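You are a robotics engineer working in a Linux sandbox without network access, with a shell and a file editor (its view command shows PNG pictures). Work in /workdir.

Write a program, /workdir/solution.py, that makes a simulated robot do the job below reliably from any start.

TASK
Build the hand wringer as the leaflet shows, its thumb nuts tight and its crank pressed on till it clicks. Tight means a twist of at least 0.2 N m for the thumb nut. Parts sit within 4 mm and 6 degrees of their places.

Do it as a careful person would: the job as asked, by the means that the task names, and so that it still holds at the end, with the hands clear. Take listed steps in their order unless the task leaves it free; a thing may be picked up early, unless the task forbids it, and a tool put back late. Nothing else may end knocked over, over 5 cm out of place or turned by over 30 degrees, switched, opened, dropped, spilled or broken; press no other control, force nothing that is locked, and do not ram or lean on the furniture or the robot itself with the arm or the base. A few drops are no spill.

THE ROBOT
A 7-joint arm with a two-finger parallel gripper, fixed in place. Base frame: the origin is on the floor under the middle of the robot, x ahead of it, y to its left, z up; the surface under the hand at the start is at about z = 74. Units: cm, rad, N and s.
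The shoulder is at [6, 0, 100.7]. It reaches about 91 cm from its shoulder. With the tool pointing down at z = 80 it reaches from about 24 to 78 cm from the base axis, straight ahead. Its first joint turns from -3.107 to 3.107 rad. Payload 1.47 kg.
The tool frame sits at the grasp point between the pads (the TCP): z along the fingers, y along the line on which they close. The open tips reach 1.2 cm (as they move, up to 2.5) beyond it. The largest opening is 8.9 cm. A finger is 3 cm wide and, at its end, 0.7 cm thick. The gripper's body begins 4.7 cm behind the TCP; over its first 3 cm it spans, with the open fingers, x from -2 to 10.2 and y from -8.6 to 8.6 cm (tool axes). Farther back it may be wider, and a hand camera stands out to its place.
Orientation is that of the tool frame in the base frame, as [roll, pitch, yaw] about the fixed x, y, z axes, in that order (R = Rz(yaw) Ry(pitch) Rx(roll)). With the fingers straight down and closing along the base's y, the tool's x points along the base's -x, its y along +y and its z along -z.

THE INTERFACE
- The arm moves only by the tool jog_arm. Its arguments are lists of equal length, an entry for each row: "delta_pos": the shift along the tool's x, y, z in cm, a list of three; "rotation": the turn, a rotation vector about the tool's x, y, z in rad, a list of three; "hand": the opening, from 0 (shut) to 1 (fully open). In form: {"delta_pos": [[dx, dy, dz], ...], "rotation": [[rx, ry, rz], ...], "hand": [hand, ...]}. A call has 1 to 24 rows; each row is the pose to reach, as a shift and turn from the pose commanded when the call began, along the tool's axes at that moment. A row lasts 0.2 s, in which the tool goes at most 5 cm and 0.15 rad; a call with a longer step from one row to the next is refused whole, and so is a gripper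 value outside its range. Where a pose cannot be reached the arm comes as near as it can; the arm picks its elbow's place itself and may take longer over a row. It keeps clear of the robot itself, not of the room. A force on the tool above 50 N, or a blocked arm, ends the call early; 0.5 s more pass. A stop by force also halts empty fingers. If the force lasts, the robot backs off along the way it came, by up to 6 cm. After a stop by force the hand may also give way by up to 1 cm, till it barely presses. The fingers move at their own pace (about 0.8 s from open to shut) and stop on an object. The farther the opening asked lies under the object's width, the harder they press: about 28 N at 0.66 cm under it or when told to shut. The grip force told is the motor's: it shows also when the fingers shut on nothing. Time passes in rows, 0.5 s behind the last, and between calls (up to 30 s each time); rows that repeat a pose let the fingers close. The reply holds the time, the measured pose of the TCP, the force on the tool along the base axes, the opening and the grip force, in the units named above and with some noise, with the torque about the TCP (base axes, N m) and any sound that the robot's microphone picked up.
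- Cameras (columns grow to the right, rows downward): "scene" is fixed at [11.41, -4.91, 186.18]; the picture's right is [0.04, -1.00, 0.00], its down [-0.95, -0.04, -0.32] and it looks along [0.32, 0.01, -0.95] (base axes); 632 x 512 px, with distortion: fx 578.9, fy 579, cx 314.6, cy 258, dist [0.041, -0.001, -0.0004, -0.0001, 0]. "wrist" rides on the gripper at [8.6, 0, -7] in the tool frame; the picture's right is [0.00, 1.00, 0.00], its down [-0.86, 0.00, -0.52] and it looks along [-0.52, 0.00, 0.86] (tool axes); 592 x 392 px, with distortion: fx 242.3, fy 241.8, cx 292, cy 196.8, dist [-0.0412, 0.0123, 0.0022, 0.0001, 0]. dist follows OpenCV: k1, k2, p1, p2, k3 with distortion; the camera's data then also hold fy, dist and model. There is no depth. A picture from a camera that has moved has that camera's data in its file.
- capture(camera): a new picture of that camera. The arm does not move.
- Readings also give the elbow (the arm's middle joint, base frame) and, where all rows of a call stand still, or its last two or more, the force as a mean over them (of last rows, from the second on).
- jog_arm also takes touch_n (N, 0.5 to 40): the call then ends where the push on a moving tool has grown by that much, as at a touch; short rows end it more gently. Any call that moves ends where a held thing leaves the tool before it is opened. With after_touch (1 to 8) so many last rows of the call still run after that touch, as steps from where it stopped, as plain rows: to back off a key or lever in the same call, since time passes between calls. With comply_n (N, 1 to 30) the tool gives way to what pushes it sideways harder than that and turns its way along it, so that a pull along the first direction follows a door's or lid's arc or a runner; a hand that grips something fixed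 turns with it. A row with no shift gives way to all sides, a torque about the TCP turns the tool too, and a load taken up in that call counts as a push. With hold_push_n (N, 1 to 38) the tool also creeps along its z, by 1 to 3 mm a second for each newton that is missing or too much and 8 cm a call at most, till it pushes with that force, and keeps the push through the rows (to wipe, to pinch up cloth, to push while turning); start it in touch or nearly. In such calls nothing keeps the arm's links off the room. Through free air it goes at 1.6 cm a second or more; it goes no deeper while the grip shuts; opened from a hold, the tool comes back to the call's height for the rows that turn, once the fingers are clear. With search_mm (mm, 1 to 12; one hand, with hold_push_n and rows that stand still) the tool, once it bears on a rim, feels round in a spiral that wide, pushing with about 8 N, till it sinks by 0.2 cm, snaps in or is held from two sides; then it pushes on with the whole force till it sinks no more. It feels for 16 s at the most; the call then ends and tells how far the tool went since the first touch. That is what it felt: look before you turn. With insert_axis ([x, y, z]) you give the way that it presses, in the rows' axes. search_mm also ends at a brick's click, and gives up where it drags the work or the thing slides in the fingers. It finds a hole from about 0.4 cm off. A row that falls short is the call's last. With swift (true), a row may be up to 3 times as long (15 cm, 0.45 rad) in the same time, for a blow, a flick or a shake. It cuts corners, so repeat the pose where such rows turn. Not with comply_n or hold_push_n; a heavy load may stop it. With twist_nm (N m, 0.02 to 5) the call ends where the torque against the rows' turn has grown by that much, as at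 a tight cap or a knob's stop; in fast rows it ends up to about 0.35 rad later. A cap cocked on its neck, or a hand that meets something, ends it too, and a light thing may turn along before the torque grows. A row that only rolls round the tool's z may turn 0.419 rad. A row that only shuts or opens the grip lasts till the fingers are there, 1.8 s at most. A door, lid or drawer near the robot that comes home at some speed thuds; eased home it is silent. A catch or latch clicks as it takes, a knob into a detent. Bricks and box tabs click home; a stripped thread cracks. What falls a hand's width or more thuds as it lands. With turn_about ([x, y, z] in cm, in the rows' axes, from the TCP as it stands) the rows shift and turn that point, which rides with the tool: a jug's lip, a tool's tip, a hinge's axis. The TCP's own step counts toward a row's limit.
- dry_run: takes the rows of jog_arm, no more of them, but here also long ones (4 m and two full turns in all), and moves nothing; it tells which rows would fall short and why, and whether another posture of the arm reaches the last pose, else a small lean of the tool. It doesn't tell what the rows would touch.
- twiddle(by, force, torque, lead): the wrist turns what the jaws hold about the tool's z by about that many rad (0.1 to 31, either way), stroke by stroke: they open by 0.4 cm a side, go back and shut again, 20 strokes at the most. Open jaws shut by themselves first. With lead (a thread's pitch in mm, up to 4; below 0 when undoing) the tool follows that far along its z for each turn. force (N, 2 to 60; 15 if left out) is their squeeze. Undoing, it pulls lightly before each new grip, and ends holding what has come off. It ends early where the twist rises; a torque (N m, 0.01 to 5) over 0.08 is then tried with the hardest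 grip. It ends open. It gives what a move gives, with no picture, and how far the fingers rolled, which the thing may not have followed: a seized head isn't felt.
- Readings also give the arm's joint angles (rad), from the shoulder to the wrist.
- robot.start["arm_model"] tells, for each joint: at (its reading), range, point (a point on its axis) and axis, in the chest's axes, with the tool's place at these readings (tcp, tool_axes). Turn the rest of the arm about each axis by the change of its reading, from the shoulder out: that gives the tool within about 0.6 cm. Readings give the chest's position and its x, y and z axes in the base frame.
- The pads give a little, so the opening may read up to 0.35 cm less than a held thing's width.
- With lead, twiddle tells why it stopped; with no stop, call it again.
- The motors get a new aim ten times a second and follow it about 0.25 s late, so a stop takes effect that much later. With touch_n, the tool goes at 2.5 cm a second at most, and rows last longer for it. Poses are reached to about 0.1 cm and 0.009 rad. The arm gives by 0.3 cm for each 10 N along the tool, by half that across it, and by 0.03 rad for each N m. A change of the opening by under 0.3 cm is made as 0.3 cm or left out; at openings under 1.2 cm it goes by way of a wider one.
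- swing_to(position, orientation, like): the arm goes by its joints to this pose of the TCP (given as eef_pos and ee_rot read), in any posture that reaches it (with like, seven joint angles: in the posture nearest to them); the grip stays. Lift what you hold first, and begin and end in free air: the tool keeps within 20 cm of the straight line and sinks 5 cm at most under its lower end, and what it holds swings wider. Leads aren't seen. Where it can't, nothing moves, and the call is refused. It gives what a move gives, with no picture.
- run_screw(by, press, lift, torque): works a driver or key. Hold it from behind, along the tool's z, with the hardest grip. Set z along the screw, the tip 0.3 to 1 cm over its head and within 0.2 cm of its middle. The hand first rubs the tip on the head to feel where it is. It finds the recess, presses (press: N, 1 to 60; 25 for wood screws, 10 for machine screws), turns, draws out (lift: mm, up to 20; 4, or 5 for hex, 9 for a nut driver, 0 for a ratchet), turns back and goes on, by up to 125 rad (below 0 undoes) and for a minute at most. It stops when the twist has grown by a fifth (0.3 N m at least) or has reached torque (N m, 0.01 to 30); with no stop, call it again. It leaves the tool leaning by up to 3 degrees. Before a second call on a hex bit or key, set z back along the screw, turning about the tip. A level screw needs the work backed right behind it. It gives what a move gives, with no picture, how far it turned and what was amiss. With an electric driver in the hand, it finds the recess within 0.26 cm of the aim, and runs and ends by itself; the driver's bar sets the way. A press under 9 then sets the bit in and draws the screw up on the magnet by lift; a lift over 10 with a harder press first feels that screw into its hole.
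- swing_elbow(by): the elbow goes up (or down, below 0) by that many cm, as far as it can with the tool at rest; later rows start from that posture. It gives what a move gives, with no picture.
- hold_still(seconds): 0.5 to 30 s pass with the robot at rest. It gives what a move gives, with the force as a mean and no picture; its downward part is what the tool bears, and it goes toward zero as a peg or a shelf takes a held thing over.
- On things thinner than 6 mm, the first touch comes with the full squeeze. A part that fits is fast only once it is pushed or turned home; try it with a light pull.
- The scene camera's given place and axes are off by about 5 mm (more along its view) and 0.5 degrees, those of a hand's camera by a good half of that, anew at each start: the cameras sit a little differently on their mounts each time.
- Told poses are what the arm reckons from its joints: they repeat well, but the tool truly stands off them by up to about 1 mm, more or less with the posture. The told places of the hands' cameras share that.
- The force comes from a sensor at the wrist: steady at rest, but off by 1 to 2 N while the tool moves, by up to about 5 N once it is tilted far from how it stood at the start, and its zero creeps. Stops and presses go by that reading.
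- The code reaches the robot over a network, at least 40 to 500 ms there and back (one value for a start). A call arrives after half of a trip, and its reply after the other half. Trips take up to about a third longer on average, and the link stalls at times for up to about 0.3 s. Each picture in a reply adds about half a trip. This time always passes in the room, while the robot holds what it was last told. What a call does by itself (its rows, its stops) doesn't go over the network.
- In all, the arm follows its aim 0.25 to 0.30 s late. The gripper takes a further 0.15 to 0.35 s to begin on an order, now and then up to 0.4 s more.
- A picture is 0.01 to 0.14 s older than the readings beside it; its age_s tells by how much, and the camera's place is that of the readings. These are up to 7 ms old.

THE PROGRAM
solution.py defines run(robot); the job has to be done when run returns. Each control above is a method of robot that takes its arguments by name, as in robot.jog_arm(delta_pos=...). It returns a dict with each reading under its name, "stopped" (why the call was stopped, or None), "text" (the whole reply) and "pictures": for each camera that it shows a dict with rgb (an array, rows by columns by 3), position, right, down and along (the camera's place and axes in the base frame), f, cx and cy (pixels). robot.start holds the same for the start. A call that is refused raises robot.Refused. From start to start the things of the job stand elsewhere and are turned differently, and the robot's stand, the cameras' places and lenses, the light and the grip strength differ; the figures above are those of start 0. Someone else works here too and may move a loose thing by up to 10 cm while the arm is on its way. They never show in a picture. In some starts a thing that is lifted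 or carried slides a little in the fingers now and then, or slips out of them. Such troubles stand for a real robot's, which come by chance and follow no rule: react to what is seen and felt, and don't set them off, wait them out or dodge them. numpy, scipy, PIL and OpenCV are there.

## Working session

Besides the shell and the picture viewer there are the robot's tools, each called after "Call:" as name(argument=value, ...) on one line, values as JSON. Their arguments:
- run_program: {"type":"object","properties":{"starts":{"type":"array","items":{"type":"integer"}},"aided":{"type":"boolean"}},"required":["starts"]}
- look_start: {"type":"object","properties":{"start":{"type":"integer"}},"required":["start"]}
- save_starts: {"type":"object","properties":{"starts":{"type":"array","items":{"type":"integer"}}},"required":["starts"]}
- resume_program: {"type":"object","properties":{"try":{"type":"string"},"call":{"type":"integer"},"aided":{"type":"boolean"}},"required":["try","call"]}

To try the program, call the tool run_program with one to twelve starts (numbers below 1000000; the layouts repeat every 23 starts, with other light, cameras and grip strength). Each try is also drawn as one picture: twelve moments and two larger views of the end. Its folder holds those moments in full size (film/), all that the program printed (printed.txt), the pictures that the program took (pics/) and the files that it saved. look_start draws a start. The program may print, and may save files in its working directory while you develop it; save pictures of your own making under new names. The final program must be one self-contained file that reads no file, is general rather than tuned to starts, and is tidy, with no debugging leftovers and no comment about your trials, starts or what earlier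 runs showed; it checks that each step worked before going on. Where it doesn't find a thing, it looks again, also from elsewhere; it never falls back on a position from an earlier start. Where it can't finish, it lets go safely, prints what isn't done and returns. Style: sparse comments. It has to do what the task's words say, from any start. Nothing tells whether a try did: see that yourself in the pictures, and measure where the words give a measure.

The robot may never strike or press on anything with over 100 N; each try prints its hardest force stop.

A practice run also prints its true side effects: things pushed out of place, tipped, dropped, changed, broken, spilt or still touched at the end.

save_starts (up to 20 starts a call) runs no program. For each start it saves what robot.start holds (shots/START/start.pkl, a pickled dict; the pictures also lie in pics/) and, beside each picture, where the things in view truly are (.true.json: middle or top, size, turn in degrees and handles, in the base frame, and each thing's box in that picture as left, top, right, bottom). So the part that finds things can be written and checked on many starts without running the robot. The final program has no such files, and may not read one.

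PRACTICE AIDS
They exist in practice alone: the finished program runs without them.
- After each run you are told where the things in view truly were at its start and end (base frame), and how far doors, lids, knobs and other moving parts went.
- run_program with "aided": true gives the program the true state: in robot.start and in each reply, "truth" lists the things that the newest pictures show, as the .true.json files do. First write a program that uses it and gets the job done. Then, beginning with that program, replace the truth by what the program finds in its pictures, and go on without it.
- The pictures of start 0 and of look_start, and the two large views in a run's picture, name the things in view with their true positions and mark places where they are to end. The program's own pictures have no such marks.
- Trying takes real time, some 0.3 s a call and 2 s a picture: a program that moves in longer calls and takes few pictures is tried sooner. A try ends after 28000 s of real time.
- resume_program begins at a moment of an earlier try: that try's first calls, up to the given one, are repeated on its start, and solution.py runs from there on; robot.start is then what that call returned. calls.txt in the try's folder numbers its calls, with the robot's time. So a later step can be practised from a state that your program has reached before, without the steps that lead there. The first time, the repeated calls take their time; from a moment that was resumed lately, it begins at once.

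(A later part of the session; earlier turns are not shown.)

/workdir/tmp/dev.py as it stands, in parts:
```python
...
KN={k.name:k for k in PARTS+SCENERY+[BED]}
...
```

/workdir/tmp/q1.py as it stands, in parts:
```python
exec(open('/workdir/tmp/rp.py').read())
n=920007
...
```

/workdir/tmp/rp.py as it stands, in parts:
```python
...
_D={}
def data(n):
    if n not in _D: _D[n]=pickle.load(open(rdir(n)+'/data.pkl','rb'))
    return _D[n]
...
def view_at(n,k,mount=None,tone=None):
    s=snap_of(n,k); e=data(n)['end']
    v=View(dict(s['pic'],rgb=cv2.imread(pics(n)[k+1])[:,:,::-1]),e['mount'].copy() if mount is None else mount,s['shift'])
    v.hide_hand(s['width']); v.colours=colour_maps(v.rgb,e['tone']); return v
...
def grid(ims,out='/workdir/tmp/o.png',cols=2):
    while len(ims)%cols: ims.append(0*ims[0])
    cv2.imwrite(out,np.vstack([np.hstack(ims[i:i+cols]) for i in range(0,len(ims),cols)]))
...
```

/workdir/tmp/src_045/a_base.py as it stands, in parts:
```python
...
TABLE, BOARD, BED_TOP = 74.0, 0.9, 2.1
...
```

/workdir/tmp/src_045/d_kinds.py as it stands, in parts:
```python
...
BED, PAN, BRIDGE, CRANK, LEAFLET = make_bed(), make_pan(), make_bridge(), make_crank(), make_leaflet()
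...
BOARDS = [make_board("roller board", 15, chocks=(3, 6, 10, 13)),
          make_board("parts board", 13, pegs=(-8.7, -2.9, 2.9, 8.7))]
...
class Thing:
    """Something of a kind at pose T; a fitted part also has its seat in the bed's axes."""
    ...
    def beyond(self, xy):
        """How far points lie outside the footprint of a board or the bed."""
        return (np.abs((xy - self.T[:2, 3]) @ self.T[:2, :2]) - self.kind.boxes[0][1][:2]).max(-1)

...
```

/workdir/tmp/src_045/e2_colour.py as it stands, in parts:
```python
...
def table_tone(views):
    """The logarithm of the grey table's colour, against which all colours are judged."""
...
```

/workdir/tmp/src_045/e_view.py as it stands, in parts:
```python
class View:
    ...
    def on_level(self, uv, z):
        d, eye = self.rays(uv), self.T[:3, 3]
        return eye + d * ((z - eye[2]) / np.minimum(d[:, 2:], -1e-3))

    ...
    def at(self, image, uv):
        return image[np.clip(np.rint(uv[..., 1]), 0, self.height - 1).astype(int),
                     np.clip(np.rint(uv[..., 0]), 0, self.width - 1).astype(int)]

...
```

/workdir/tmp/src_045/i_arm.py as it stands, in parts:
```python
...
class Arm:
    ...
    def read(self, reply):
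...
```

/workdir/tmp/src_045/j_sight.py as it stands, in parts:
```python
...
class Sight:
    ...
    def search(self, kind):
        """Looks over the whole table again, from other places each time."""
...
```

View /workdir/tmp/o.png

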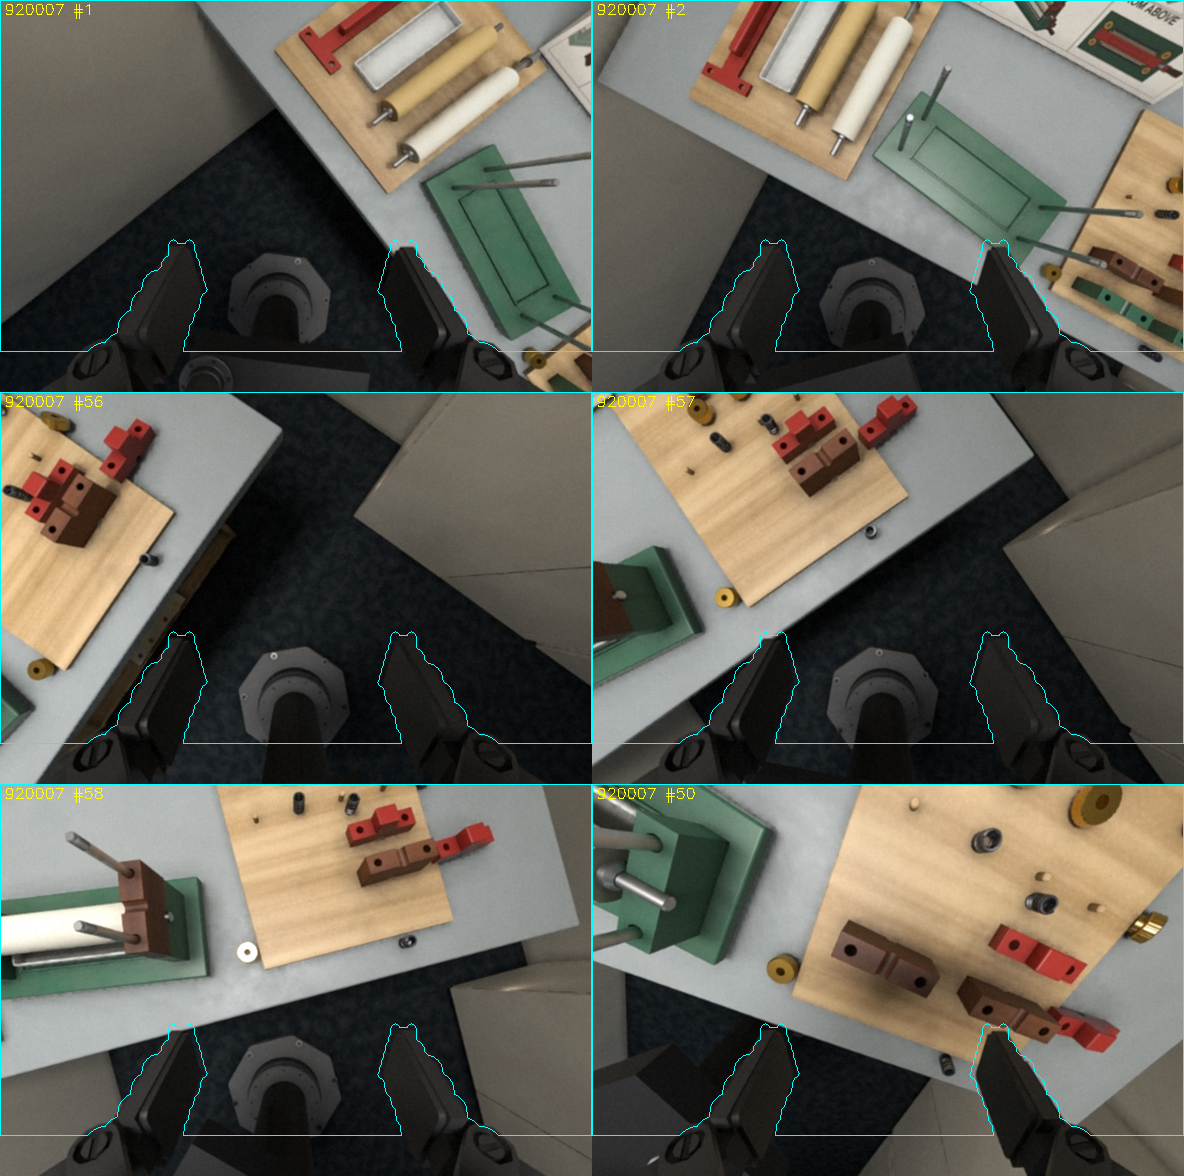

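```bash
cd /workdir && export OMP_NUM_THREADS=1 OPENBLAS_NUM_THREADS=1 && cat src/e_view.py | sed -n 1,90p; cat tmp/dev.py; ls runs | wc -l; ls runs/*/data.pkl | wc -l; ls shots | wc -l
```

```text
class View:
    """A picture with its camera. `mount` corrects the told place of the camera."""

    def __init__(self, picture, mount, shift):
        self.rgb = np.asarray(picture["rgb"], np.float32)
        u, _, vt = np.linalg.svd(np.array([picture["right"], picture["down"], picture["along"]], float).T)
        self.told = pose(np.asarray(picture["position"], float) - shift, u @ vt)
        self.tool = self.told @ inv(LENS)
        self.K = np.array([[picture["f"], 0, picture["cx"] - 0.5],
                           [0, picture.get("fy", picture["f"]), picture["cy"] - 0.5], [0, 0, 1.0]])
        self.dist = np.array(picture.get("dist", np.zeros(5)), float)
        self.mount = mount
        self.height, self.width = self.rgb.shape[:2]
        self.free = np.ones((self.height, self.width), bool)
        self.colours = None

    @property
    def T(self):
        return self.told @ self.mount

    @property
    def eye(self):
        return self.T[:3, 3]

    def hide_hand(self, opening):
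        balls = hand_balls(round(opening, 1))
        balls = balls[(balls[:, 0] < 1.6) & (balls[:, 2] > -6.5) & (np.abs(balls[:, 1]) > opening / 2 - 0.1)]
        Q = apply(inv(LENS @ self.mount), balls[:, :3])
        ahead = Q[:, 2] > 1.5
        Q, radii = Q[ahead], balls[ahead, 3]
        mask = np.ones(self.free.shape, np.uint8)
        for centre, radius in zip(self.pixels(Q), (radii + 0.15) * self.K[0, 0] / Q[:, 2] + 1):
            cv2.circle(mask, tuple(np.rint(centre).astype(int).tolist()), int(radius), 0, -1)
        self.free = cv2.morphologyEx(mask, cv2.MORPH_OPEN, np.ones((9, 9), np.uint8)) > 0
        self.free[int(0.9 * self.height):] = False

    def pixels(self, Q):
        z = np.maximum(Q[..., 2], 1e-3)
        x, y = np.clip(Q[..., 0] / z, -2, 2), np.clip(Q[..., 1] / z, -2, 2)
        k1, k2, p1, p2, k3 = self.dist
        r2 = x * x + y * y
        f = 1 + r2 * (k1 + r2 * (k2 + r2 * k3))
        u = x * f + 2 * p1 * x * y + p2 * (r2 + 2 * x * x)
        v = y * f + p1 * (r2 + 2 * y * y) + 2 * p2 * x * y
        return np.stack([u * self.K[0, 0] + self.K[0, 2], v * self.K[1, 1] + self.K[1, 2]], -1)

    def project(self, X):
        return self.pixels(apply(inv(self.T), X))

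    def rays(self, uv):
        xy = cv2.undistortPoints(np.asarray(uv, float).reshape(-1, 1, 2), self.K, self.dist).reshape(-1, 2)
        return np.c_[xy, np.ones(len(xy))] @ self.T[:3, :3].T

    def on_level(self, uv, z):
        d, eye = self.rays(uv), self.T[:3, 3]
        return eye + d * ((z - eye[2]) / np.minimum(d[:, 2:], -1e-3))

    def inside(self, uv, border=4):
        ok = ((uv[..., 0] >= border) & (uv[..., 0] < self.width - border)
              & (uv[..., 1] >= border) & (uv[..., 1] < self.height - border))
        return ok & self.at(self.free, uv)

    def grid(self, step, lo=(0, 0), hi=(1e4, 1e4)):
        """The free pixels of a window, at every `step`."""
        lo, hi = np.maximum(lo, 0), np.minimum(hi, (self.width, self.height))
        uv = np.stack(np.meshgrid(*(np.arange(a, b, step) for a, b in zip(lo, hi))), -1).reshape(-1, 2)
        return uv[self.inside(uv)]

    def at(self, image, uv):
        return image[np.clip(np.rint(uv[..., 1]), 0, self.height - 1).astype(int),
                     np.clip(np.rint(uv[..., 0]), 0, self.width - 1).astype(int)]

    def crossings(self, uv, normal, reach):
        """Strength and exact offset of the edges met along each normal, at every half pixel within `reach`."""
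        n = int(2 * reach) + 4
        s = np.arange(-n, n + 1) * 0.5
        along = normal[:, ::-1] * [1, -1]
        profile = 0
        for t in (-1.0, 0.0, 1.0):
            m = ((uv + t * along)[:, None] + s[:, None] * normal[:, None]).astype(np.float32)
            profile = profile + cv2.remap(self.rgb, m, None, cv2.INTER_CUBIC, borderMode=cv2.BORDER_REPLICATE) / 3
        a, b = profile[:, 3:], profile[:, :-3]
        g = np.linalg.norm(a - b, axis=2) / np.sqrt((a + b).mean(2).clip(0) / 200 + 0.15)
        left, mid, right = g[:, :-2], g[:, 1:-1], g[:, 2:]
        fine = np.clip(0.25 * (right - left) / np.maximum(2 * mid - left - right, 1e-3), -0.25, 0.25)
        return mid * ((mid >= left) & (mid > right)), (s[3:] + s[:-3])[1:-1] / 2 + fine
import glob,json,pickle,sys,re,time,os
MODS=sorted(glob.glob('/workdir/src/*.py'))
for _m in MODS: exec(compile(open(_m).read(),_m,'exec'))
np.set_printoptions(precision=2,suppress=True,linewidth=170)
RUNS=sorted(glob.glob('/workdir/runs/01[56]_start*'),key=lambda d:int(d.split('start')[1]))
def rundir(n): return [d for d in RUNS if d.endswith('start%d'%n)][0]
def T_of(r): return pose(r['eef_pos'], Rotation.from_euler('xyz', r['ee_rot']).as_matrix())
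def load(d):
    D=pickle.load(open(d+'/data.pkl','rb')); fs=sorted(glob.glob(d+'/pics/*_wrist.png'))[1:]
    shift=np.array(D['start']['wrist']['position'])-apply(T_of(D['start']),CAMERA); mount=np.eye(4); views=[]
    for r,f in zip(D['rec'],fs):
        v=View(dict(r['pic'],rgb=cv2.imread(f)[:,:,::-1]),mount,shift); v.tag=r['tag']; v.w=r['w']; v.hide_hand(r['w'])
        views.append(v)
    return D,views,mount
NAMES={'wringer bed':BED,'drip pan':PAN,'pedestal block':PEDESTAL,'wooden block':WOOD,'pressure block':PRESSURE,'drive roller':DRIVE,'idle roller':IDLE,'wringer bridge':BRIDGE,'pressure spring':SPRING,'thumb nut':NUT}
def draw(v,things,sc=2,others=None):
    im=cv2.resize(v.rgb[:,:,::-1].astype(np.uint8),None,fx=sc,fy=sc,interpolation=cv2.INTER_CUBIC)
    cs,_=cv2.findContours(cv2.resize(v.free.astype(np.uint8),None,fx=sc,fy=sc),cv2.RETR_LIST,cv2.CHAIN_APPROX_NONE); cv2.drawContours(im,cs,-1,(255,255,0),1)
    for t in things:
        p,_=t.kind.edges(apply(inv(t.T),v.eye)); X=apply(t.T,p); ok=apply(inv(v.T),X)[:,2]>2
        for o in things: ok&=o.entry(X,v.eye-X,-.06)>1
        for u in v.project(X[ok]): cv2.circle(im,tuple(int(x) for x in (u+.5)*sc-.5),1 if sc>2 else 0,(255,0,255) if t.kind.colours[0]!='red' else (255,255,0),-1)
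    return im
def prep(n):
    d=rundir(n); D,views,mount=load(d); tone=table_tone(views[:5])
    for v in views: v.colours=colour_maps(v.rgb,tone)
    return d,D,views,mount
def truth_err(D,t):
    c=[(np.linalg.norm(np.array(s['centre'])-t.middle),s) for s in D['seen'] if NAMES.get(s['name']) is t.kind]
    return min(c,key=lambda x:x[0]) if c else (9,None)
def tilt(t): return math.degrees(math.acos(np.clip(t.T[2,2],-1,1)))
KN={k.name:k for k in PARTS+SCENERY+[BED]}
def finger_view(views):
    v=copy.copy(views[0]); v.rgb=np.sort([x.rgb for x in views],axis=0)[-2]; v.free=np.ones_like(v.free); return v
def crop(v,things,t,sc=4,size=(130,95),at=None):
    im=draw(v,things,sc); u=v.project(t.middle if at is None else apply(t.T,at))*sc
    return cv2.getRectSubPix(im,(size[0]*sc,size[1]*sc),tuple(map(float,u)))
181
141
90
```

```bash
cd /workdir && export OMP_NUM_THREADS=1 OPENBLAS_NUM_THREADS=1 && cat > tmp/tone1.py <<'E'
exec(open('/workdir/tmp/rp.py').read())
out={}
for f in sorted(glob.glob('/workdir/runs/*/data.pkl')):
    n=os.path.basename(os.path.dirname(f))
    try:
        D=data(n)
        if 'snaps' not in D or D['end'].get('tone') is None or 'mount' not in D['end'] or D['snaps'][0]['tone'] is not None: _D.clear(); continue
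        ks=[s['n'] for s in D['snaps'] if s['tone'] is None]
        views=[view_at(n,k) for k in ks]
        s=[s for s in D['snaps'] if len(s['things'])>8][0]
    except Exception as e:
        print(n,'skip',repr(e)[:50]); _D.clear(); continue
    things=[Thing(KN[a],T) for a,T,*_ in s['things']]
    bed=[t for t in things if t.kind is BED][0]; flat_=[t for t in things if t.kind in BOARDS+[BED]]
    L=[]
    for v in views:
        uv=v.grid(4); xy=v.on_level(uv,TABLE)[:,:2]
        o=np.min([t.beyond(xy) for t in flat_],axis=0)
        L.append(v.at(v.rgb,uv[(o>1)&(o<5)]))
    L=np.log(np.vstack(L)+4)
    ring=np.median(L,0); t=D['end']['tone']; now=table_tone(views)
    out[n]=(ring,now)
    d=now-ring
    print('%-20s'%n,len(ks),'ring',ring,'hue',-np.diff(ring),'diff v %.2f a %.3f b %.3f'%(d.mean(),d[0]-d[1],d[1]-d[2]),'***' if abs(d.mean())>.15 or abs(d[0]-d[1])>.03 or abs(d[1]-d[2])>.03 else '')
    _D.clear()
pickle.dump(out,open('/workdir/tmp/tones.pkl','wb'))
E
python3 tmp/tone1.py > tmp/o1.txt; wc -l tmp/o1.txt; grep -c skip tmp/o1.txt; grep '\*\*\*' tmp/o1.txt; tail -25 tmp/o1.txt
```

```text
126 tmp/o1.txt
8
044_start375         5 ring [5.02 5.05 4.98] hue [-0.03  0.07] diff v -0.16 a 0.018 b 0.008 ***
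047_start920007      5 ring [5.05 5.08 5.06] hue [-0.03  0.01] diff v -0.65 a 0.037 b 0.049 ***
045_start920013      5 ring [5.05 5.06 5.  ] hue [-0.01  0.05] diff v 0.02 a -0.006 b 0.006 
045_start920014      5 ring [5.16 5.1  5.  ] hue [0.06 0.1 ] diff v 0.03 a 0.004 b -0.003 
045_start920015      5 ring [4.91 4.98 4.98] hue [-0.07  0.01] diff v 0.03 a 0.002 b -0.000 
045_start920016      5 ring [5.21 5.26 5.23] hue [-0.04  0.03] diff v -0.00 a -0.003 b 0.000 
045_start920017      5 ring [5.03 5.   4.94] hue [0.03 0.06] diff v 0.03 a 0.006 b -0.002 
045_start920018      5 ring [5.03 5.02 4.93] hue [0.01 0.09] diff v 0.02 a 0.006 b -0.002 
045_start920019      5 ring [5.12 5.08 4.98] hue [0.04 0.09] diff v 0.01 a 0.006 b -0.001 
045_start920020      5 ring [5.11 5.12 5.05] hue [-0.01  0.07] diff v 0.02 a 0.000 b 0.005 
045_start920021      5 ring [5. 5. 5.] hue [-0.01 -0.  ] diff v 0.01 a 0.007 b 0.000 
045_start920022      5 ring [5.   4.99 4.94] hue [0.01 0.05] diff v 0.02 a -0.000 b -0.008 
046_start368         5 ring [5.09 5.11 5.09] hue [-0.02  0.02] diff v 0.06 a -0.005 b -0.001 
046_start374         5 ring [5.09 5.09 5.02] hue [-0.    0.08] diff v 0.00 a 0.000 b 0.000 
046_start378         5 ring [5.04 5.08 5.09] hue [-0.04 -0.01] diff v 0.07 a 0.003 b 0.001 
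047_start460004      5 ring [5.2  5.14 5.08] hue [0.06 0.07] diff v -0.02 a 0.001 b -0.005 
047_start460011      5 ring [5.09 5.   4.88] hue [0.09 0.12] diff v 0.03 a -0.003 b 0.003 
047_start920000      5 ring [5.08 5.06 4.98] hue [0.02 0.09] diff v 0.05 a 0.005 b -0.004 
047_start920001      5 ring [5.16 5.17 5.14] hue [-0.01  0.03] diff v 0.04 a 0.000 b 0.004 
047_start920002      5 ring [4.89 4.89 4.83] hue [-0.    0.06] diff v -0.02 a 0.000 b 0.001 
047_start920003      5 ring [4.92 4.93 4.9 ] hue [-0.01  0.04] diff v 0.01 a 0.000 b -0.008 
047_start920005      5 ring [5.14 5.2  5.18] hue [-0.07  0.02] diff v 0.03 a 0.002 b -0.001 
047_start920006      5 ring [5.25 5.21 5.16] hue [0.04 0.05] diff v 0.02 a 0.005 b -0.006 
047_start920007      5 ring [5.05 5.08 5.06] hue [-0.03  0.01] diff v -0.65 a 0.037 b 0.049 ***
047_start920008      5 ring [4.85 4.87 4.84] hue [-0.02  0.03] diff v 0.01 a 0.008 b -0.008 
047_start920009      5 ring [5.   5.02 4.96] hue [-0.01  0.05] diff v -0.05 a 0.006 b 0.003 
047_start920010      5 ring [4.94 4.96 4.92] hue [-0.02  0.04] diff v 0.09 a -0.005 b 0.003 
```

```bash
cd /workdir && f=runs/047_start920008/log.txt; n=$(grep -n "start_thread False" $f | head -1 | cut -d: -f1); sed -n "$((n-32)),$((n+20))p" $f | cut -c1-175
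```

```text
 > mount
  .674 jog_a 7 [  0.     0.02 -15.  ]  t1873 [41.18, -23.66, 97.97] F [0.0, 0.5, -0.3] [-0.06, -0.02, -0.01] w 2.72  
  .675 swing    t1875 [36.32, 7.26, 98.0] F [0.5, 0.7, -0.4] [-0.08, 0.03, -0.01] w 2.72  
  .676 jog_a 1 [-0.   -0.    1.39]  t1876 [36.35, 7.21, 96.54] F [-0.2, 0.4, 0.1] [-0.06, -0.04, -0.01] w 2.72  
  .677 jog_a 1 [-0.   -0.    1.39] {'touch_n': 12} t1877 [36.39, 7.22, 95.2] F [0.1, 0.3, -0.3] [-0.04, 0.0, -0.01] w 2.72  
  snap #172 cpu0
  check_load True s0.89 d[ 0.    0.   -0.01] a[ 0.01 -0.01 -0.  ]  cpu0
  track_bed False seen False s0.00 d[-0.05  0.04  0.03] a[ 0.    0.   -0.05] cpu0
  > find_bed ()
   .679 jog_a 3 [ 0.   6.  -2.5] {'touch_n': 12} t1881 [38.61, 1.57, 97.7] F [-0.2, 0.6, -0.1] [-0.09, -0.03, -0.01] w 2.72  
   .680 jog_a 3 [ 0.   6.  -2.5]  t1883 [40.89, -4.0, 100.13] F [-0.1, 0.4, -0.4] [-0.07, -0.03, 0.0] w 2.72  
   snap #173 cpu0
   track_bed False seen False s0.00 d[ 0.   -0.01 -0.01] a[-0.    0.   -0.03] cpu0
   .682 swing    t1885 [31.79, 18.31, 100.17] F [0.0, 0.2, -0.3] [-0.02, 0.0, -0.01] w 2.72  
   snap #174 cpu0
   track_bed True seen True s0.79 d[-0.03 -0.04  0.02] a[-0.    0.    0.06] cpu0
  find_bed [] cpu0
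  .684 jog_a 4 [-0.04  8.03  3.32]  t1887 [34.82, 10.8, 96.83] F [-0.3, 0.4, 0.0] [-0.05, -0.07, 0.0] w 2.72  
  .685 jog_a 2 [-0.02  4.01  1.66] {'touch_n': 12} t1890 [36.29, 7.13, 95.17] F [-0.1, 0.3, -0.3] [-0.04, -0.04, -0.01] w 2.72  
  snap #175 cpu0
  check_load True s0.87 d[-0. -0.  0.] a[ 0.01 -0.13 -0.  ]  cpu0
  track_bed False seen False s0.00 d[-0.03  0.08  0.02] a[ 0.    0.   -0.06] cpu0
  > to [36.3   7.12 93.33]
   .687 jog_a 4 [-0.   0.   0.6] {'touch_n': 5} t1892 [36.3, 7.09, 94.62] F [0.04, 0.46, -0.15] [-0.07, -0.02, -0.01] w 2.72  
   .688 jog_a 17 [-0. -0.  1.] {'touch_n': 3} t1895 [36.36, 7.12, 94.16] F [-0.1, 0.3, 0.7] [-0.05, -0.03, -0.01] w 2.72  row 10: TOUCH; the commanded pose now lies on the row
   .689 jog_a 15 [-0.01  0.02  0.03]  t1899 [36.36, 7.07, 94.12] F [-0.1, 0.4, 0.1] [-0.07, -0.06, -0.01] w 2.72  
   .690 jog_a 4 [ 0.   0.  -0.1]  t1900 [36.36, 7.07, 94.2] F [-0.2, 0.5, -0.17] [-0.07, -0.06, 0.0] w 2.72  
   .691 jog_a 4 [ 0.   0.  -0.1]  t1902 [36.36, 7.07, 94.27] F [-0.18, 0.53, -0.23] [-0.05, -0.05, -0.01] w 2.72  
   .692 jog_a 4 [ 0.   0.  -0.1]  t1904 [36.33, 7.07, 94.46] F [-0.19, 0.47, -0.28] [-0.07, -0.04, -0.01] w 2.72  
   .693 jog_a 4 [ 0.   0.  -0.1]  t1905 [36.34, 7.06, 94.54] F [-0.23, 0.4, -0.26] [-0.03, -0.05, 0.0] w 2.72  
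   .694 jog_a 4 [ 0.   0.  -0.1]  t1907 [36.36, 7.08, 94.61] F [-0.12, 0.36, -0.34] [-0.05, -0.04, 0.0] w 2.72  
   .695 jog_a 4 [ 0.   0.  -0.1]  t1909 [36.33, 7.05, 94.67] F [-0.17, 0.46, -0.33] [-0.07, -0.02, -0.01] w 2.72  
  start_thread False left [ 0.03 -0.07  1.34] cpu0
  .696 jog_a 1 [ 0.    0.   -0.45]  t1910 [36.37, 7.08, 95.23] F [-0.1, 0.2, -0.1] [-0.03, -0.03, -0.01] w 2.72  
  .697 jog_a 1 [ 0.01  0.   -1.5 ] {'touch_n': 12} t1911 [36.31, 7.07, 96.67] F [-0.2, 0.4, -0.2] [-0.05, -0.04, -0.02] w 2.72  
  .698 jog_a 1 [ 0.01  0.   -1.5 ]  t1912 [36.28, 7.05, 98.16] F [-0.1, 0.6, -0.6] [-0.07, -0.03, -0.01] w 2.72  
  .699 swing    t1915 [36.31, 7.09, 98.16] F [0.1, 0.6, -0.3] [-0.08, -0.01, -0.01] w 2.72  
  .700 jog_a 1 [-0.01 -0.    1.5 ]  t1916 [36.33, 7.11, 96.71] F [-0.3, 0.5, -0.1] [-0.07, -0.05, -0.01] w 2.72  
  .701 jog_a 1 [-0.01 -0.    1.5 ] {'touch_n': 12} t1917 [36.28, 7.15, 95.18] F [0.0, 0.5, -0.1] [-0.06, -0.02, -0.01] w 2.72  
  snap #176 cpu0
  check_load True s0.76 d[ 0.   -0.   -0.02] a[-0.01 -0.2  -0.  ]  cpu0
  track_bed False seen False s0.00 d[-0.03  0.07  0.02] a[ 0.    0.   -0.09] cpu0
  > find_bed ()
   .703 jog_a 3 [ 0.01  6.   -2.5 ] {'touch_n': 12} t1922 [38.56, 1.53, 97.68] F [0.0, 0.5, -0.3] [-0.07, -0.02, -0.01] w 2.72  
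   .704 jog_a 3 [ 0.01  6.   -2.5 ]  t1923 [40.8, -4.01, 100.19] F [-0.4, 0.4, 0.0] [-0.05, -0.08, 0.0] w 2.72  
   snap #177 cpu0
   track_bed False seen False s0.00 d[-0.    0.01 -0.02] a[ 0.    0.   -0.03] cpu0
   .706 swing    t1925 [31.76, 18.25, 100.2] F [-0.1, 0.5, -0.1] [-0.07, -0.04, -0.01] w 2.72  
   snap #178 cpu0
   track_bed True seen True s0.83 d[-0.02 -0.01  0.  ] a[-0. -0.  0.] cpu0
  find_bed [] cpu0
  .708 jog_a 4 [-0.03  8.    3.35]  t1928 [34.78, 10.76, 96.86] F [0.0, 0.5, -0.2] [-0.07, -0.02, -0.01] w 2.72  
  .709 jog_a 2 [-0.02  4.    1.67] {'touch_n': 12} t1930 [36.32, 7.05, 95.16] F [0.0, 0.4, -0.1] [-0.06, -0.02, -0.01] w 2.68  
```

```bash
cd /workdir && for s in 920001 460011; do f=runs/047_start$s/log.txt; n=$(grep -n "start_thread False" $f | head -1 | cut -d: -f1); sed -n "$((n-14)),$((n+22))p" $f | cut -c1-150 | grep -v "snap #"; echo; done; grep -h "start_thread" runs/047*/log.txt | awk '{print $2}' | sort | uniq -c
```

```text
  .435 jog_a 1 [ 0.04 -0.    1.48] {'touch_n': 12} t845 [38.3, 30.76, 95.08] F [0.0, -0.1, -0.5] [0.01, 0.02, -0.01] w 2.69  
  check_load True s0.83 d[ 0.06  0.   -0.07] a[-0.03  0.11  0.  ]  cpu0
  track_bed True seen True s0.52 d[-0.02 -0.    0.01] a[-0.   0.  -0.3] cpu0
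  > to [38.19 30.71 93.19]
   .437 jog_a 4 [-0.12 -0.01  0.66] {'touch_n': 5} t847 [38.13, 30.75, 94.47] F [-0.2, 0.0, -0.49] [-0.02, -0.01, -0.01] w 2.69  
   .438 jog_a 17 [0.03 0.   1.  ] {'touch_n': 3} t849 [38.14, 30.71, 94.23] F [-0.3, 0.0, 0.4] [0.0, -0.01, -0.02] w 2.69  row 8: TOUCH; the commanded
   .439 jog_a 15 [-0.01  0.02  0.03]  t852 [38.19, 30.69, 94.19] F [-0.3, -0.4, -0.4] [0.0, -0.08, -0.02] w 2.69  
   .440 jog_a 4 [-0.  -0.  -0.1]  t854 [38.17, 30.71, 94.29] F [-0.19, -0.13, -0.53] [0.03, 0.02, -0.01] w 2.69  
   .441 jog_a 4 [-0.  -0.  -0.1]  t855 [38.19, 30.71, 94.37] F [-0.18, -0.11, -0.59] [0.01, 0.0, -0.01] w 2.69  
   .442 jog_a 4 [-0.  -0.  -0.1]  t857 [38.18, 30.73, 94.47] F [-0.23, -0.05, -0.52] [-0.02, -0.02, 0.0] w 2.69  
   .443 jog_a 4 [-0.  -0.  -0.1]  t858 [38.18, 30.7, 94.61] F [-0.12, 0.03, -0.62] [-0.02, 0.01, 0.0] w 2.69  
   .444 jog_a 4 [-0.  -0.  -0.1]  t860 [38.17, 30.72, 94.67] F [-0.09, -0.01, -0.59] [0.01, 0.01, -0.01] w 2.69  
   .445 jog_a 4 [-0.  -0.  -0.1]  t861 [38.21, 30.63, 94.76] F [-0.2, -0.05, -0.49] [-0.03, -0.02, -0.01] w 2.69  
  start_thread False left [ 0.02 -0.08  1.57] cpu0
  .446 jog_a 1 [-0.01 -0.   -0.24]  t862 [38.16, 30.69, 95.04] F [-0.2, -0.1, -0.7] [0.01, -0.01, -0.01] w 2.69  
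  .447 jog_a 1 [-0.05 -0.   -1.5 ] {'touch_n': 12} t863 [38.24, 30.68, 96.59] F [-0.1, -0.3, -0.7] [0.04, 0.0, 0.0] w 2.69  
  .448 jog_a 1 [-0.05 -0.   -1.5 ]  t864 [38.16, 30.63, 98.04] F [-0.3, -0.2, -0.6] [0.03, -0.02, -0.01] w 2.69  
  .449 swing    t867 [38.18, 30.72, 98.1] F [-0.1, -0.1, -0.6] [0.01, 0.02, -0.02] w 2.69  
  .450 jog_a 1 [0.05 0.   1.5 ]  t868 [38.16, 30.74, 96.51] F [-0.1, -0.1, -0.4] [0.01, 0.01, -0.01] w 2.69  
  .451 jog_a 1 [0.05 0.   1.5 ] {'touch_n': 12} t869 [38.18, 30.71, 95.06] F [-0.1, -0.2, -0.7] [0.03, 0.0, -0.01] w 2.69  
  check_load True s0.84 d[ 0.    0.   -0.01] a[-0.01  0.16  0.  ]  cpu0
  track_bed True seen True s0.53 d[0.   0.02 0.01] a[ 0.    0.   -0.16] cpu0
  > to [38.16 30.71 93.2 ]
   .453 jog_a 4 [ 0.   -0.01  0.59] {'touch_n': 5} t871 [38.2, 30.73, 94.46] F [-0.22, 0.01, -0.55] [-0.02, -0.04, -0.01] w 2.69  
   .454 jog_a 17 [0.03 0.   1.  ] {'touch_n': 3} t873 [38.32, 30.79, 94.1] F [3.4, 2.2, -2.5] [0.06, -0.07, -0.02] w 2.69  row 10: TOUCH; the commande
   .455 jog_a 15 [-0.01  0.02  0.03]  t877 [38.32, 30.7, 94.08] F [5.6, 3.9, -3.5] [-0.02, -0.02, 0.01] w 2.69  
   .456 jog_a 4 [-0.  -0.  -0.1]  t878 [38.32, 30.7, 94.08] F [5.69, 3.73, -3.45] [0.01, -0.02, 0.01] w 2.69  
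  start_thread True left [ 0.16 -0.01  0.88] cpu0
  .457 jog_a 3 [0. 0. 0.]  t880 [38.33, 30.7, 94.09] F [-0.02, -0.07, 0.05] [0.0, -0.02, 0.0] w 4.13  
   .458 jog_a 13 [-0.02  0.    0.05]  t884 [38.17, 30.68, 94.2] F [-0.1, -0.1, -0.2] [0.0, 0.01, -0.01] w 4.13  
   .459 twidd   {'by': 31, 'torque': 0.28, 'lead': 1.25} t949 [38.28, 30.71, 93.9] F [-0.32, -0.07, -0.08] [0.01, 0.0, -0.01] w 4.09   ('fingers rolle
   .460 jog_a 2 [ 0.   -0.    0.15] {'touch_n': 5} t950 [38.28, 30.72, 93.8] F [-0.5, -0.2, -0.1] [0.03, -0.06, 0.0] w 4.09  
   .461 twidd   {'by': 31, 'torque': 0.28, 'lead': 1.25} t1012 [38.25, 30.71, 93.41] F [-0.31, -0.2, 0.02] [-0.01, 0.0, -0.01] w 4.09   ('fingers roll
   .462 jog_a 2 [-0.   -0.   -0.03] {'touch_n': 5} t1013 [38.25, 30.71, 93.41] F [-0.1, 0.0, 0.0] [-0.01, 0.01, -0.01] w 4.09  
   .463 twidd   {'by': 31, 'torque': 0.28, 'lead': 1.25} t1037 [38.29, 30.75, 93.36] F [-0.29, 0.01, 0.02] [0.01, -0.06, 0.0] w 4.03  the twist at the

  .495 jog_a 1 [ 0.02 -0.    1.38] {'touch_n': 12} t1105 [53.24, 10.13, 95.18] F [0.1, 0.1, -0.7] [-0.01, 0.01, 0.01] w 2.67  
  check_load True s0.84 d[ 0.05  0.   -0.04] a[ 0.   0.5 -0. ]  cpu0
  track_bed True seen True s0.67 d[0.03 0.05 0.01] a[ 0.   -0.    0.03] cpu0
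  > to [53.24 10.24 93.27]
   .497 jog_a 4 [ 0.02 -0.05  0.63] {'touch_n': 5} t1108 [53.3, 10.25, 94.55] F [0.11, 0.39, -0.74] [-0.06, 0.01, 0.0] w 2.67  
   .498 jog_a 17 [ 0.02 -0.    1.  ] {'touch_n': 3} t1111 [53.23, 10.26, 94.06] F [-0.3, 0.5, 0.2] [-0.07, -0.01, 0.0] w 2.67  row 12: TOUCH; the comm
   .499 jog_a 15 [ 0.02 -0.01  0.03]  t1114 [53.22, 10.27, 94.08] F [0.5, 0.2, 0.1] [-0.07, 0.0, -0.01] w 2.67  
   .500 jog_a 4 [-0.   0.  -0.1]  t1116 [53.21, 10.28, 94.09] F [0.39, 0.15, -0.05] [-0.06, 0.01, -0.01] w 2.67  
   .501 jog_a 4 [-0.   0.  -0.1]  t1117 [53.22, 10.26, 94.19] F [0.21, 0.29, -0.67] [-0.03, 0.02, 0.0] w 2.67  
   .502 jog_a 4 [-0.   0.  -0.1]  t1119 [53.21, 10.27, 94.35] F [0.07, 0.15, -0.68] [-0.02, 0.0, -0.01] w 2.67  
   .503 jog_a 4 [-0.   0.  -0.1]  t1120 [53.18, 10.27, 94.43] F [0.11, 0.24, -0.65] [-0.04, 0.01, -0.01] w 2.67  
   .504 jog_a 4 [-0.   0.  -0.1]  t1122 [53.22, 10.26, 94.47] F [0.05, 0.25, -0.66] [-0.05, -0.02, -0.01] w 2.67  
   .505 jog_a 4 [-0.   0.  -0.1]  t1123 [53.29, 10.23, 94.64] F [0.1, 0.15, -0.64] [-0.02, 0.0, 0.0] w 2.67  
  start_thread False left [ 0.05 -0.01  1.37] cpu0
  .506 jog_a 1 [-0.01  0.   -0.49]  t1124 [53.28, 10.23, 95.14] F [0.1, 0.2, -0.9] [-0.02, 0.02, -0.01] w 2.67  
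  .507 jog_a 1 [-0.03  0.   -1.5 ] {'touch_n': 12} t1125 [53.24, 10.23, 96.67] F [0.3, 0.3, -0.7] [-0.04, 0.03, -0.01] w 2.67  
  .508 jog_a 1 [-0.03  0.   -1.5 ]  t1126 [53.22, 10.24, 98.16] F [0.2, 0.4, -0.4] [-0.06, 0.02, 0.0] w 2.67  
  .509 swing    t1128 [53.23, 10.25, 98.13] F [0.2, 0.2, -0.7] [-0.04, 0.04, 0.0] w 2.67  
  .510 jog_a 1 [ 0.03 -0.    1.5 ]  t1129 [53.22, 10.27, 96.59] F [0.0, 0.4, -0.8] [-0.05, 0.01, 0.0] w 2.67  
  .511 jog_a 1 [ 0.03 -0.    1.5 ] {'touch_n': 12} t1131 [53.29, 10.26, 95.1] F [0.1, 0.3, -0.6] [-0.04, 0.01, 0.0] w 2.67  
  check_load True s0.61 d[-0.35 -0.01 -0.11] a[-0.06 -4.6  -0.  ]  cpu0
  track_bed True seen True s0.61 d[0.01 0.   0.  ] a[ 0.   -0.   -0.03] cpu0
  .513 jog_a 1 [0.18 0.02 0.09] {'touch_n': 12} t1132 [53.39, 10.29, 95.0] F [0.3, 0.3, -0.5] [-0.04, 0.02, 0.0] w 2.67  
  check_load True s0.63 d[ 0.01 -0.01  0.  ] a[-0.06 -0.62 -0.  ]  cpu0
  track_bed False seen False s0.00 d[ 0.02 -0.03  0.01] a[-0.   -0.   -0.05] cpu0
  > find_bed ()
   .515 jog_a 2 [ 0.1   4.   -1.66] {'touch_n': 12} t1134 [54.45, 6.39, 96.71] F [0.1, 0.3, -0.9] [-0.05, 0.0, -0.01] w 2.67  
   .516 jog_a 4 [ 0.19  8.   -3.33]  t1136 [56.6, -1.31, 99.98] F [0.0, 0.1, -0.9] [-0.01, 0.0, 0.0] w 2.67  
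   track_bed True seen True s0.40 d[-0.01  0.03  0.01] a[ 0.   -0.   -0.05] cpu0
  find_bed [] cpu0
  .518 jog_a 4 [-0.22 -8.01  3.32]  t1138 [54.43, 6.39, 96.71] F [-0.1, 0.1, -0.8] [-0.01, -0.03, 0.01] w 2.67  
  .519 jog_a 2 [-0.12 -4.    1.66] {'touch_n': 12} t1140 [53.37, 10.29, 95.08] F [-0.1, 0.1, -0.8] [-0.02, -0.03, -0.01] w 2.67  

     10 False
     44 True
```

```bash
cd /workdir && cat > tmp/nutlog.py <<'E'
import re,glob,sys
import numpy as np
np.set_printoptions(precision=2,suppress=True,linewidth=170)
for f in sorted(glob.glob('/workdir/runs/%s*/log.txt'%sys.argv[1])):
    L=open(f).read().split('\n')
    for i,l in enumerate(L):
        if l.strip().startswith('start_thread'):
            j=i
            while '> to' not in L[j]: j-=1
            to=np.array(re.search(r'\[(.*)\]',L[j]).group(1).split(),float)
            rows=[]
            for x in L[j+1:i]:
                m=re.search(r't\d+ (\[.*?\]) F (\[.*?\]) (\[.*?\])',x)
                rows.append([np.array(eval(m.group(k))) for k in (1,2,3)])
            k=j
            while 'check_load' not in L[k]: k-=1
            idle=rows[0][1]
            print(f.split('start')[1][:6],l.split()[1][0],len(rows)-3,'touch',rows[1][0]-to,rows[1][1]-idle,'turned',rows[2][0]-to,rows[2][1]-idle,'end',(rows[-1][1]-idle).round(1))
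E
python3 tmp/nutlog.py 047
```

```text
460004 T 1 touch [ 0.11 -0.02  0.99] [ 0.67  1.16 -1.6 ] turned [ 0.12 -0.05  0.95] [ 3.17  1.26 -2.  ] end [ 3.2  1.6 -3.2]
460004 T 1 touch [-0.06 -0.06  0.83] [-0.41 -0.76 -0.15] turned [-0.17  0.2   0.79] [-3.61  4.94 -1.25] end [-3.2  5.1 -3.1]
460004 T 2 touch [0.09 0.01 0.87] [2.35 0.68 0.63] turned [0.07 0.04 0.84] [ 2.75  2.88 -0.17] end [ 3.8  4.2 -2.8]
460004 T 1 touch [0.13 0.05 1.06] [2.8  0.03 0.45] turned [0.09 0.08 1.03] [ 3.6   2.63 -1.95] end [ 4.1  3.3 -3.2]
460011 T 2 touch [-0.03 -0.02  0.77] [-0.28  0.05  0.74] turned [-0.06 -0.04  0.74] [-4.18 -1.95  2.34] end [-2.   1.5 -3.3]
460011 F 6 touch [-0.01  0.02  0.79] [-0.41  0.11  0.94] turned [-0.02  0.03  0.81] [ 0.39 -0.19  0.84] end [-0.  -0.2  0.1]
460011 F 6 touch [-0.04 -0.07  0.74] [-0.35 -0.88  0.09] turned [-0.11 -0.29  0.77] [ 0.35 -2.88 -0.21] end [-0.2 -0.1 -0.2]
460011 T 2 touch [-0.06 -0.19  0.87] [-1.26 -2.41  0.36] turned [-0.04 -0.19  0.84] [-2.56 -3.61  0.76] end [-1.3 -3.6 -2.7]
460011 T 2 touch [0.   0.07 0.78] [-0.92  1.1   1.15] turned [ 0.03 -0.07  0.76] [-0.32  0.    0.35] end [ 1.2  0.4 -5. ]
460011 T 2 touch [-0.07 -0.18  0.71] [-0.32 -2.24 -0.99] turned [-0.06 -0.17  0.68] [-3.12 -3.64  0.61] end [-1.6 -3.4 -2.9]
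920000 T 2 touch [0.06 0.02 0.82] [ 1.31  0.45 -0.24] turned [0.05 0.01 0.79] [0.31 0.25 0.86] end [ 1.1  0.2 -5. ]
920000 T 2 touch [0.12 0.05 0.76] [ 2.91  0.21 -0.85] turned [0.   0.04 0.71] [3.81 0.21 0.15] end [ 5.8 -0.  -3.1]
920000 T 1 touch [-0.01 -0.04  0.64] [-0.35 -0.37  0.69] turned [0.04 0.01 0.61] [0.45 0.13 0.19] end [ 0.9  0.3 -2.1]
920000 T 2 touch [-0.02  0.03  0.65] [ 0.17 -0.34  0.55] turned [0.02 0.05 0.63] [1.27 2.26 0.25] end [ 3.5  1.7 -3.1]
920001 F 6 touch [-0.05  0.    1.04] [-0.1   0.    0.89] turned [ 0.   -0.02  1.  ] [-0.1  -0.4   0.09] end [ 0. -0.  0.]
920001 T 1 touch [0.16 0.08 0.9 ] [ 3.62  2.19 -1.95] turned [ 0.16 -0.01  0.88] [ 5.82  3.89 -2.95] end [ 5.9  3.7 -2.9]
920001 T 2 touch [ 0.1  -0.02  0.93] [ 1.23 -0.07  0.68] turned [ 0.1  -0.1   0.89] [ 2.63 -1.67  0.98] end [ 3.3  0.  -2.2]
920001 T 2 touch [ 0.08 -0.01  0.79] [ 0.65 -0.8   0.4 ] turned [0.08 0.02 0.76] [ 1.45 -2.9   1.1 ] end [ 2.6 -1.6 -2.5]
920001 F 6 touch [-0.01  0.08  0.98] [-0.05  0.61  0.26] turned [0.07 0.02 1.05] [-0.25  0.31  0.16] end [ 0.1  0.2 -0.2]
920001 T 2 touch [-0.03  0.1   0.97] [-0.38 -0.22  0.5 ] turned [-0.04  0.1   0.94] [0.12 2.78 0.1 ] end [ 0.7  4.  -3.1]
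920002 T 2 touch [ 0.03 -0.07  0.78] [-1.19 -1.14  0.17] turned [ 0.04 -0.12  0.74] [-1.69 -3.74  1.37] end [-0.8 -2.6 -3. ]
920002 T 3 touch [ 0.04 -0.06  0.84] [ 0.13 -0.57  0.66] turned [-0.03 -0.2   0.82] [-1.97 -4.37  1.36] end [-0.  -2.7 -3.1]
920002 T 3 touch [0.04 0.07 0.81] [0.06 0.08 1.27] turned [-0.03 -0.21  0.66] [-1.34 -4.32  1.17] end [-0.6 -2.5 -3.1]
920002 T 2 touch [-0.02 -0.05  0.8 ] [ 0.13 -1.29  0.36] turned [-0.02 -0.11  0.75] [-1.47 -2.79  1.06] end [-0.2 -2.3 -3.2]
920003 T 2 touch [-0.05  0.04  0.73] [-1.57 -0.32  0.99] turned [0.04 0.06 0.72] [0.73 0.28 0.79] end [ 1.1  0.  -4.6]
920003 T 2 touch [ 0.12 -0.04  0.91] [ 0.45 -0.56  0.65] turned [ 0.07 -0.15  0.88] [ 1.15 -3.26  1.15] end [ 2.5 -2.5 -2.6]
920003 T 2 touch [-0.02 -0.03  0.88] [-0.39  0.03  0.63] turned [0.11 0.08 0.86] [ 2.21  1.83 -0.17] end [ 3.7  1.7 -3.8]
920003 T 2 touch [ 0.06 -0.11  0.89] [ 0.21 -0.45  0.51] turned [0.08 0.   0.86] [ 2.71 -1.65  0.71] end [ 3.9 -1.1 -2.7]
920005 T 2 touch [ 0.05 -0.01  0.9 ] [ 0.88 -0.53  0.44] turned [0.06 0.02 0.87] [ 0.28 -2.53  0.74] end [ 1.6 -1.6 -2.6]
920005 T 2 touch [-0.01  0.02  0.75] [-0.04  1.01 -0.78] turned [-0.04  0.07  0.72] [-0.14  0.51  0.52] end [ 0.3  1.  -4.9]
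920005 T 2 touch [-0.07  0.01  0.83] [-1.9  -0.6   0.69] turned [0.01 0.24 0.8 ] [-0.5   3.4  -0.41] end [ 1.   4.1 -3.7]
920005 T 1 touch [ 0.04 -0.01  0.82] [ 1.24  0.95 -1.32] turned [0.02 0.19 0.79] [ 0.94  3.95 -3.42] end [ 1.2  4.4 -4.7]
920006 T 2 touch [0.04 0.05 0.7 ] [0.07 0.01 0.24] turned [0.09 0.19 0.66] [ 2.77  3.71 -0.26] end [ 3.2  4.3 -2.9]
920006 T 1 touch [0.02 0.02 0.77] [ 0.21 -0.05  0.54] turned [0.04 0.14 0.74] [ 1.81  2.95 -0.36] end [ 2.3  3.3 -2. ]
920006 T 2 touch [-0.02  0.07  0.72] [-0.51  1.07  0.18] turned [-0.02  0.06  0.69] [-1.01  2.67  0.28] end [-0.2  3.5 -2.2]
920006 T 1 touch [-0.02  0.1   1.  ] [ 0.15 -0.21  0.71] turned [-0.02  0.21  0.98] [ 0.55  5.59 -0.69] end [ 1.3  6.7 -2.6]
920008 T 2 touch [ 0.04 -0.01  0.93] [0.14 0.01 0.82] turned [0.06 0.02 0.89] [-0.66 -2.49  0.52] end [ 0.3 -2.4 -3. ]
920008 T 1 touch [0.09 0.02 0.74] [ 2.24  0.64 -0.45] turned [-0.02 -0.12  0.72] [ 0.84 -3.36 -1.75] end [ 2.1 -3.2 -3.9]
920008 T 2 touch [0.03 0.04 0.83] [0.09 0.24 0.51] turned [-0.05 -0.09  0.81] [-0.41 -0.16  0.51] end [ 0.6  0.1 -4.5]
920008 F 6 touch [0.06 0.   0.83] [-0.14 -0.16  0.85] turned [ 0.06 -0.05  0.79] [-0.14 -0.06  0.25] end [-0.2  0.  -0.2]
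920008 F 6 touch [0.04 0.03 0.84] [ 0.01 -0.08  0.48] turned [-0.01  0.01  0.84] [-0.09  0.02  0.28] end [-0.1  0.  -0.1]
920008 F 6 touch [0.02 0.01 0.8 ] [-0.38 -0.11  1.01] turned [-0.01 -0.02  0.77] [-0.08  0.19  0.01] end [ 0.   0.  -0.1]
920008 F 6 touch [ 0.06 -0.01  0.78] [0.36 0.13 0.89] turned [-0.04 -0.04  0.82] [ 0.36 -0.47  1.09] end [ 0.1 -0.  -0.1]
920008 F 6 touch [ 0.02 -0.01  0.85] [-0.25 -0.23  1.22] turned [-0.05  0.03  0.79] [-0.45  0.47  0.72] end [0.1 0.  0.2]
920008 F 6 touch [0.02 0.04 0.85] [-0.26 -0.1   0.78] turned [-0.07 -0.01  0.85] [-0.36  0.1   0.68] end [-0.  -0.1 -0.1]
920008 T 2 touch [-0.01  0.06  0.9 ] [-0.04  0.12  0.48] turned [0.04 0.11 0.86] [0.46 3.32 0.08] end [ 2.6  3.8 -3.8]
920009 T 2 touch [ 0.01 -0.07  0.74] [ 0.36 -0.71  0.79] turned [0.1  0.04 0.7 ] [ 0.56 -0.11  0.39] end [ 4.1  0.  -3. ]
920009 T 1 touch [ 0.04 -0.07  0.85] [ 0.03 -0.61  0.63] turned [0.07 0.01 0.83] [ 3.13 -1.71 -0.07] end [ 3.9 -1.1 -2.2]
920009 T 2 touch [-0.02 -0.1   0.96] [-0.2 -0.2  0.5] turned [ 0.   -0.02  0.93] [ 2.5  1.6 -0.4] end [ 3.7  1.7 -3.5]
920009 T 1 touch [ 0.07 -0.05  0.96] [ 0.11 -0.43  0.84] turned [0.05 0.15 0.93] [ 1.81  2.77 -0.76] end [ 2.4  3.  -2.7]
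920010 T 2 touch [ 0.   -0.03  0.91] [-0.19 -0.18  0.04] turned [-0.05 -0.16  0.89] [-1.69 -3.18  1.74] end [-0.4 -2.4 -2.6]
920010 T 2 touch [0.03 0.   0.8 ] [ 0.67 -1.84  0.5 ] turned [ 0.05 -0.03  0.77] [ 1.37 -2.04  1.1 ] end [ 2.4 -1.5 -3.4]
920010 T 2 touch [0.   0.03 0.77] [-1.67  0.86  0.49] turned [-0.02 -0.02  0.74] [-2.57 -1.34  1.39] end [-2.5 -1.  -3.8]
920010 T 2 touch [ 0.06 -0.02  0.77] [1.61 0.21 0.44] turned [0.06 0.05 0.74] [0.21 0.51 0.54] end [ 0.6  1.2 -4.8]
```

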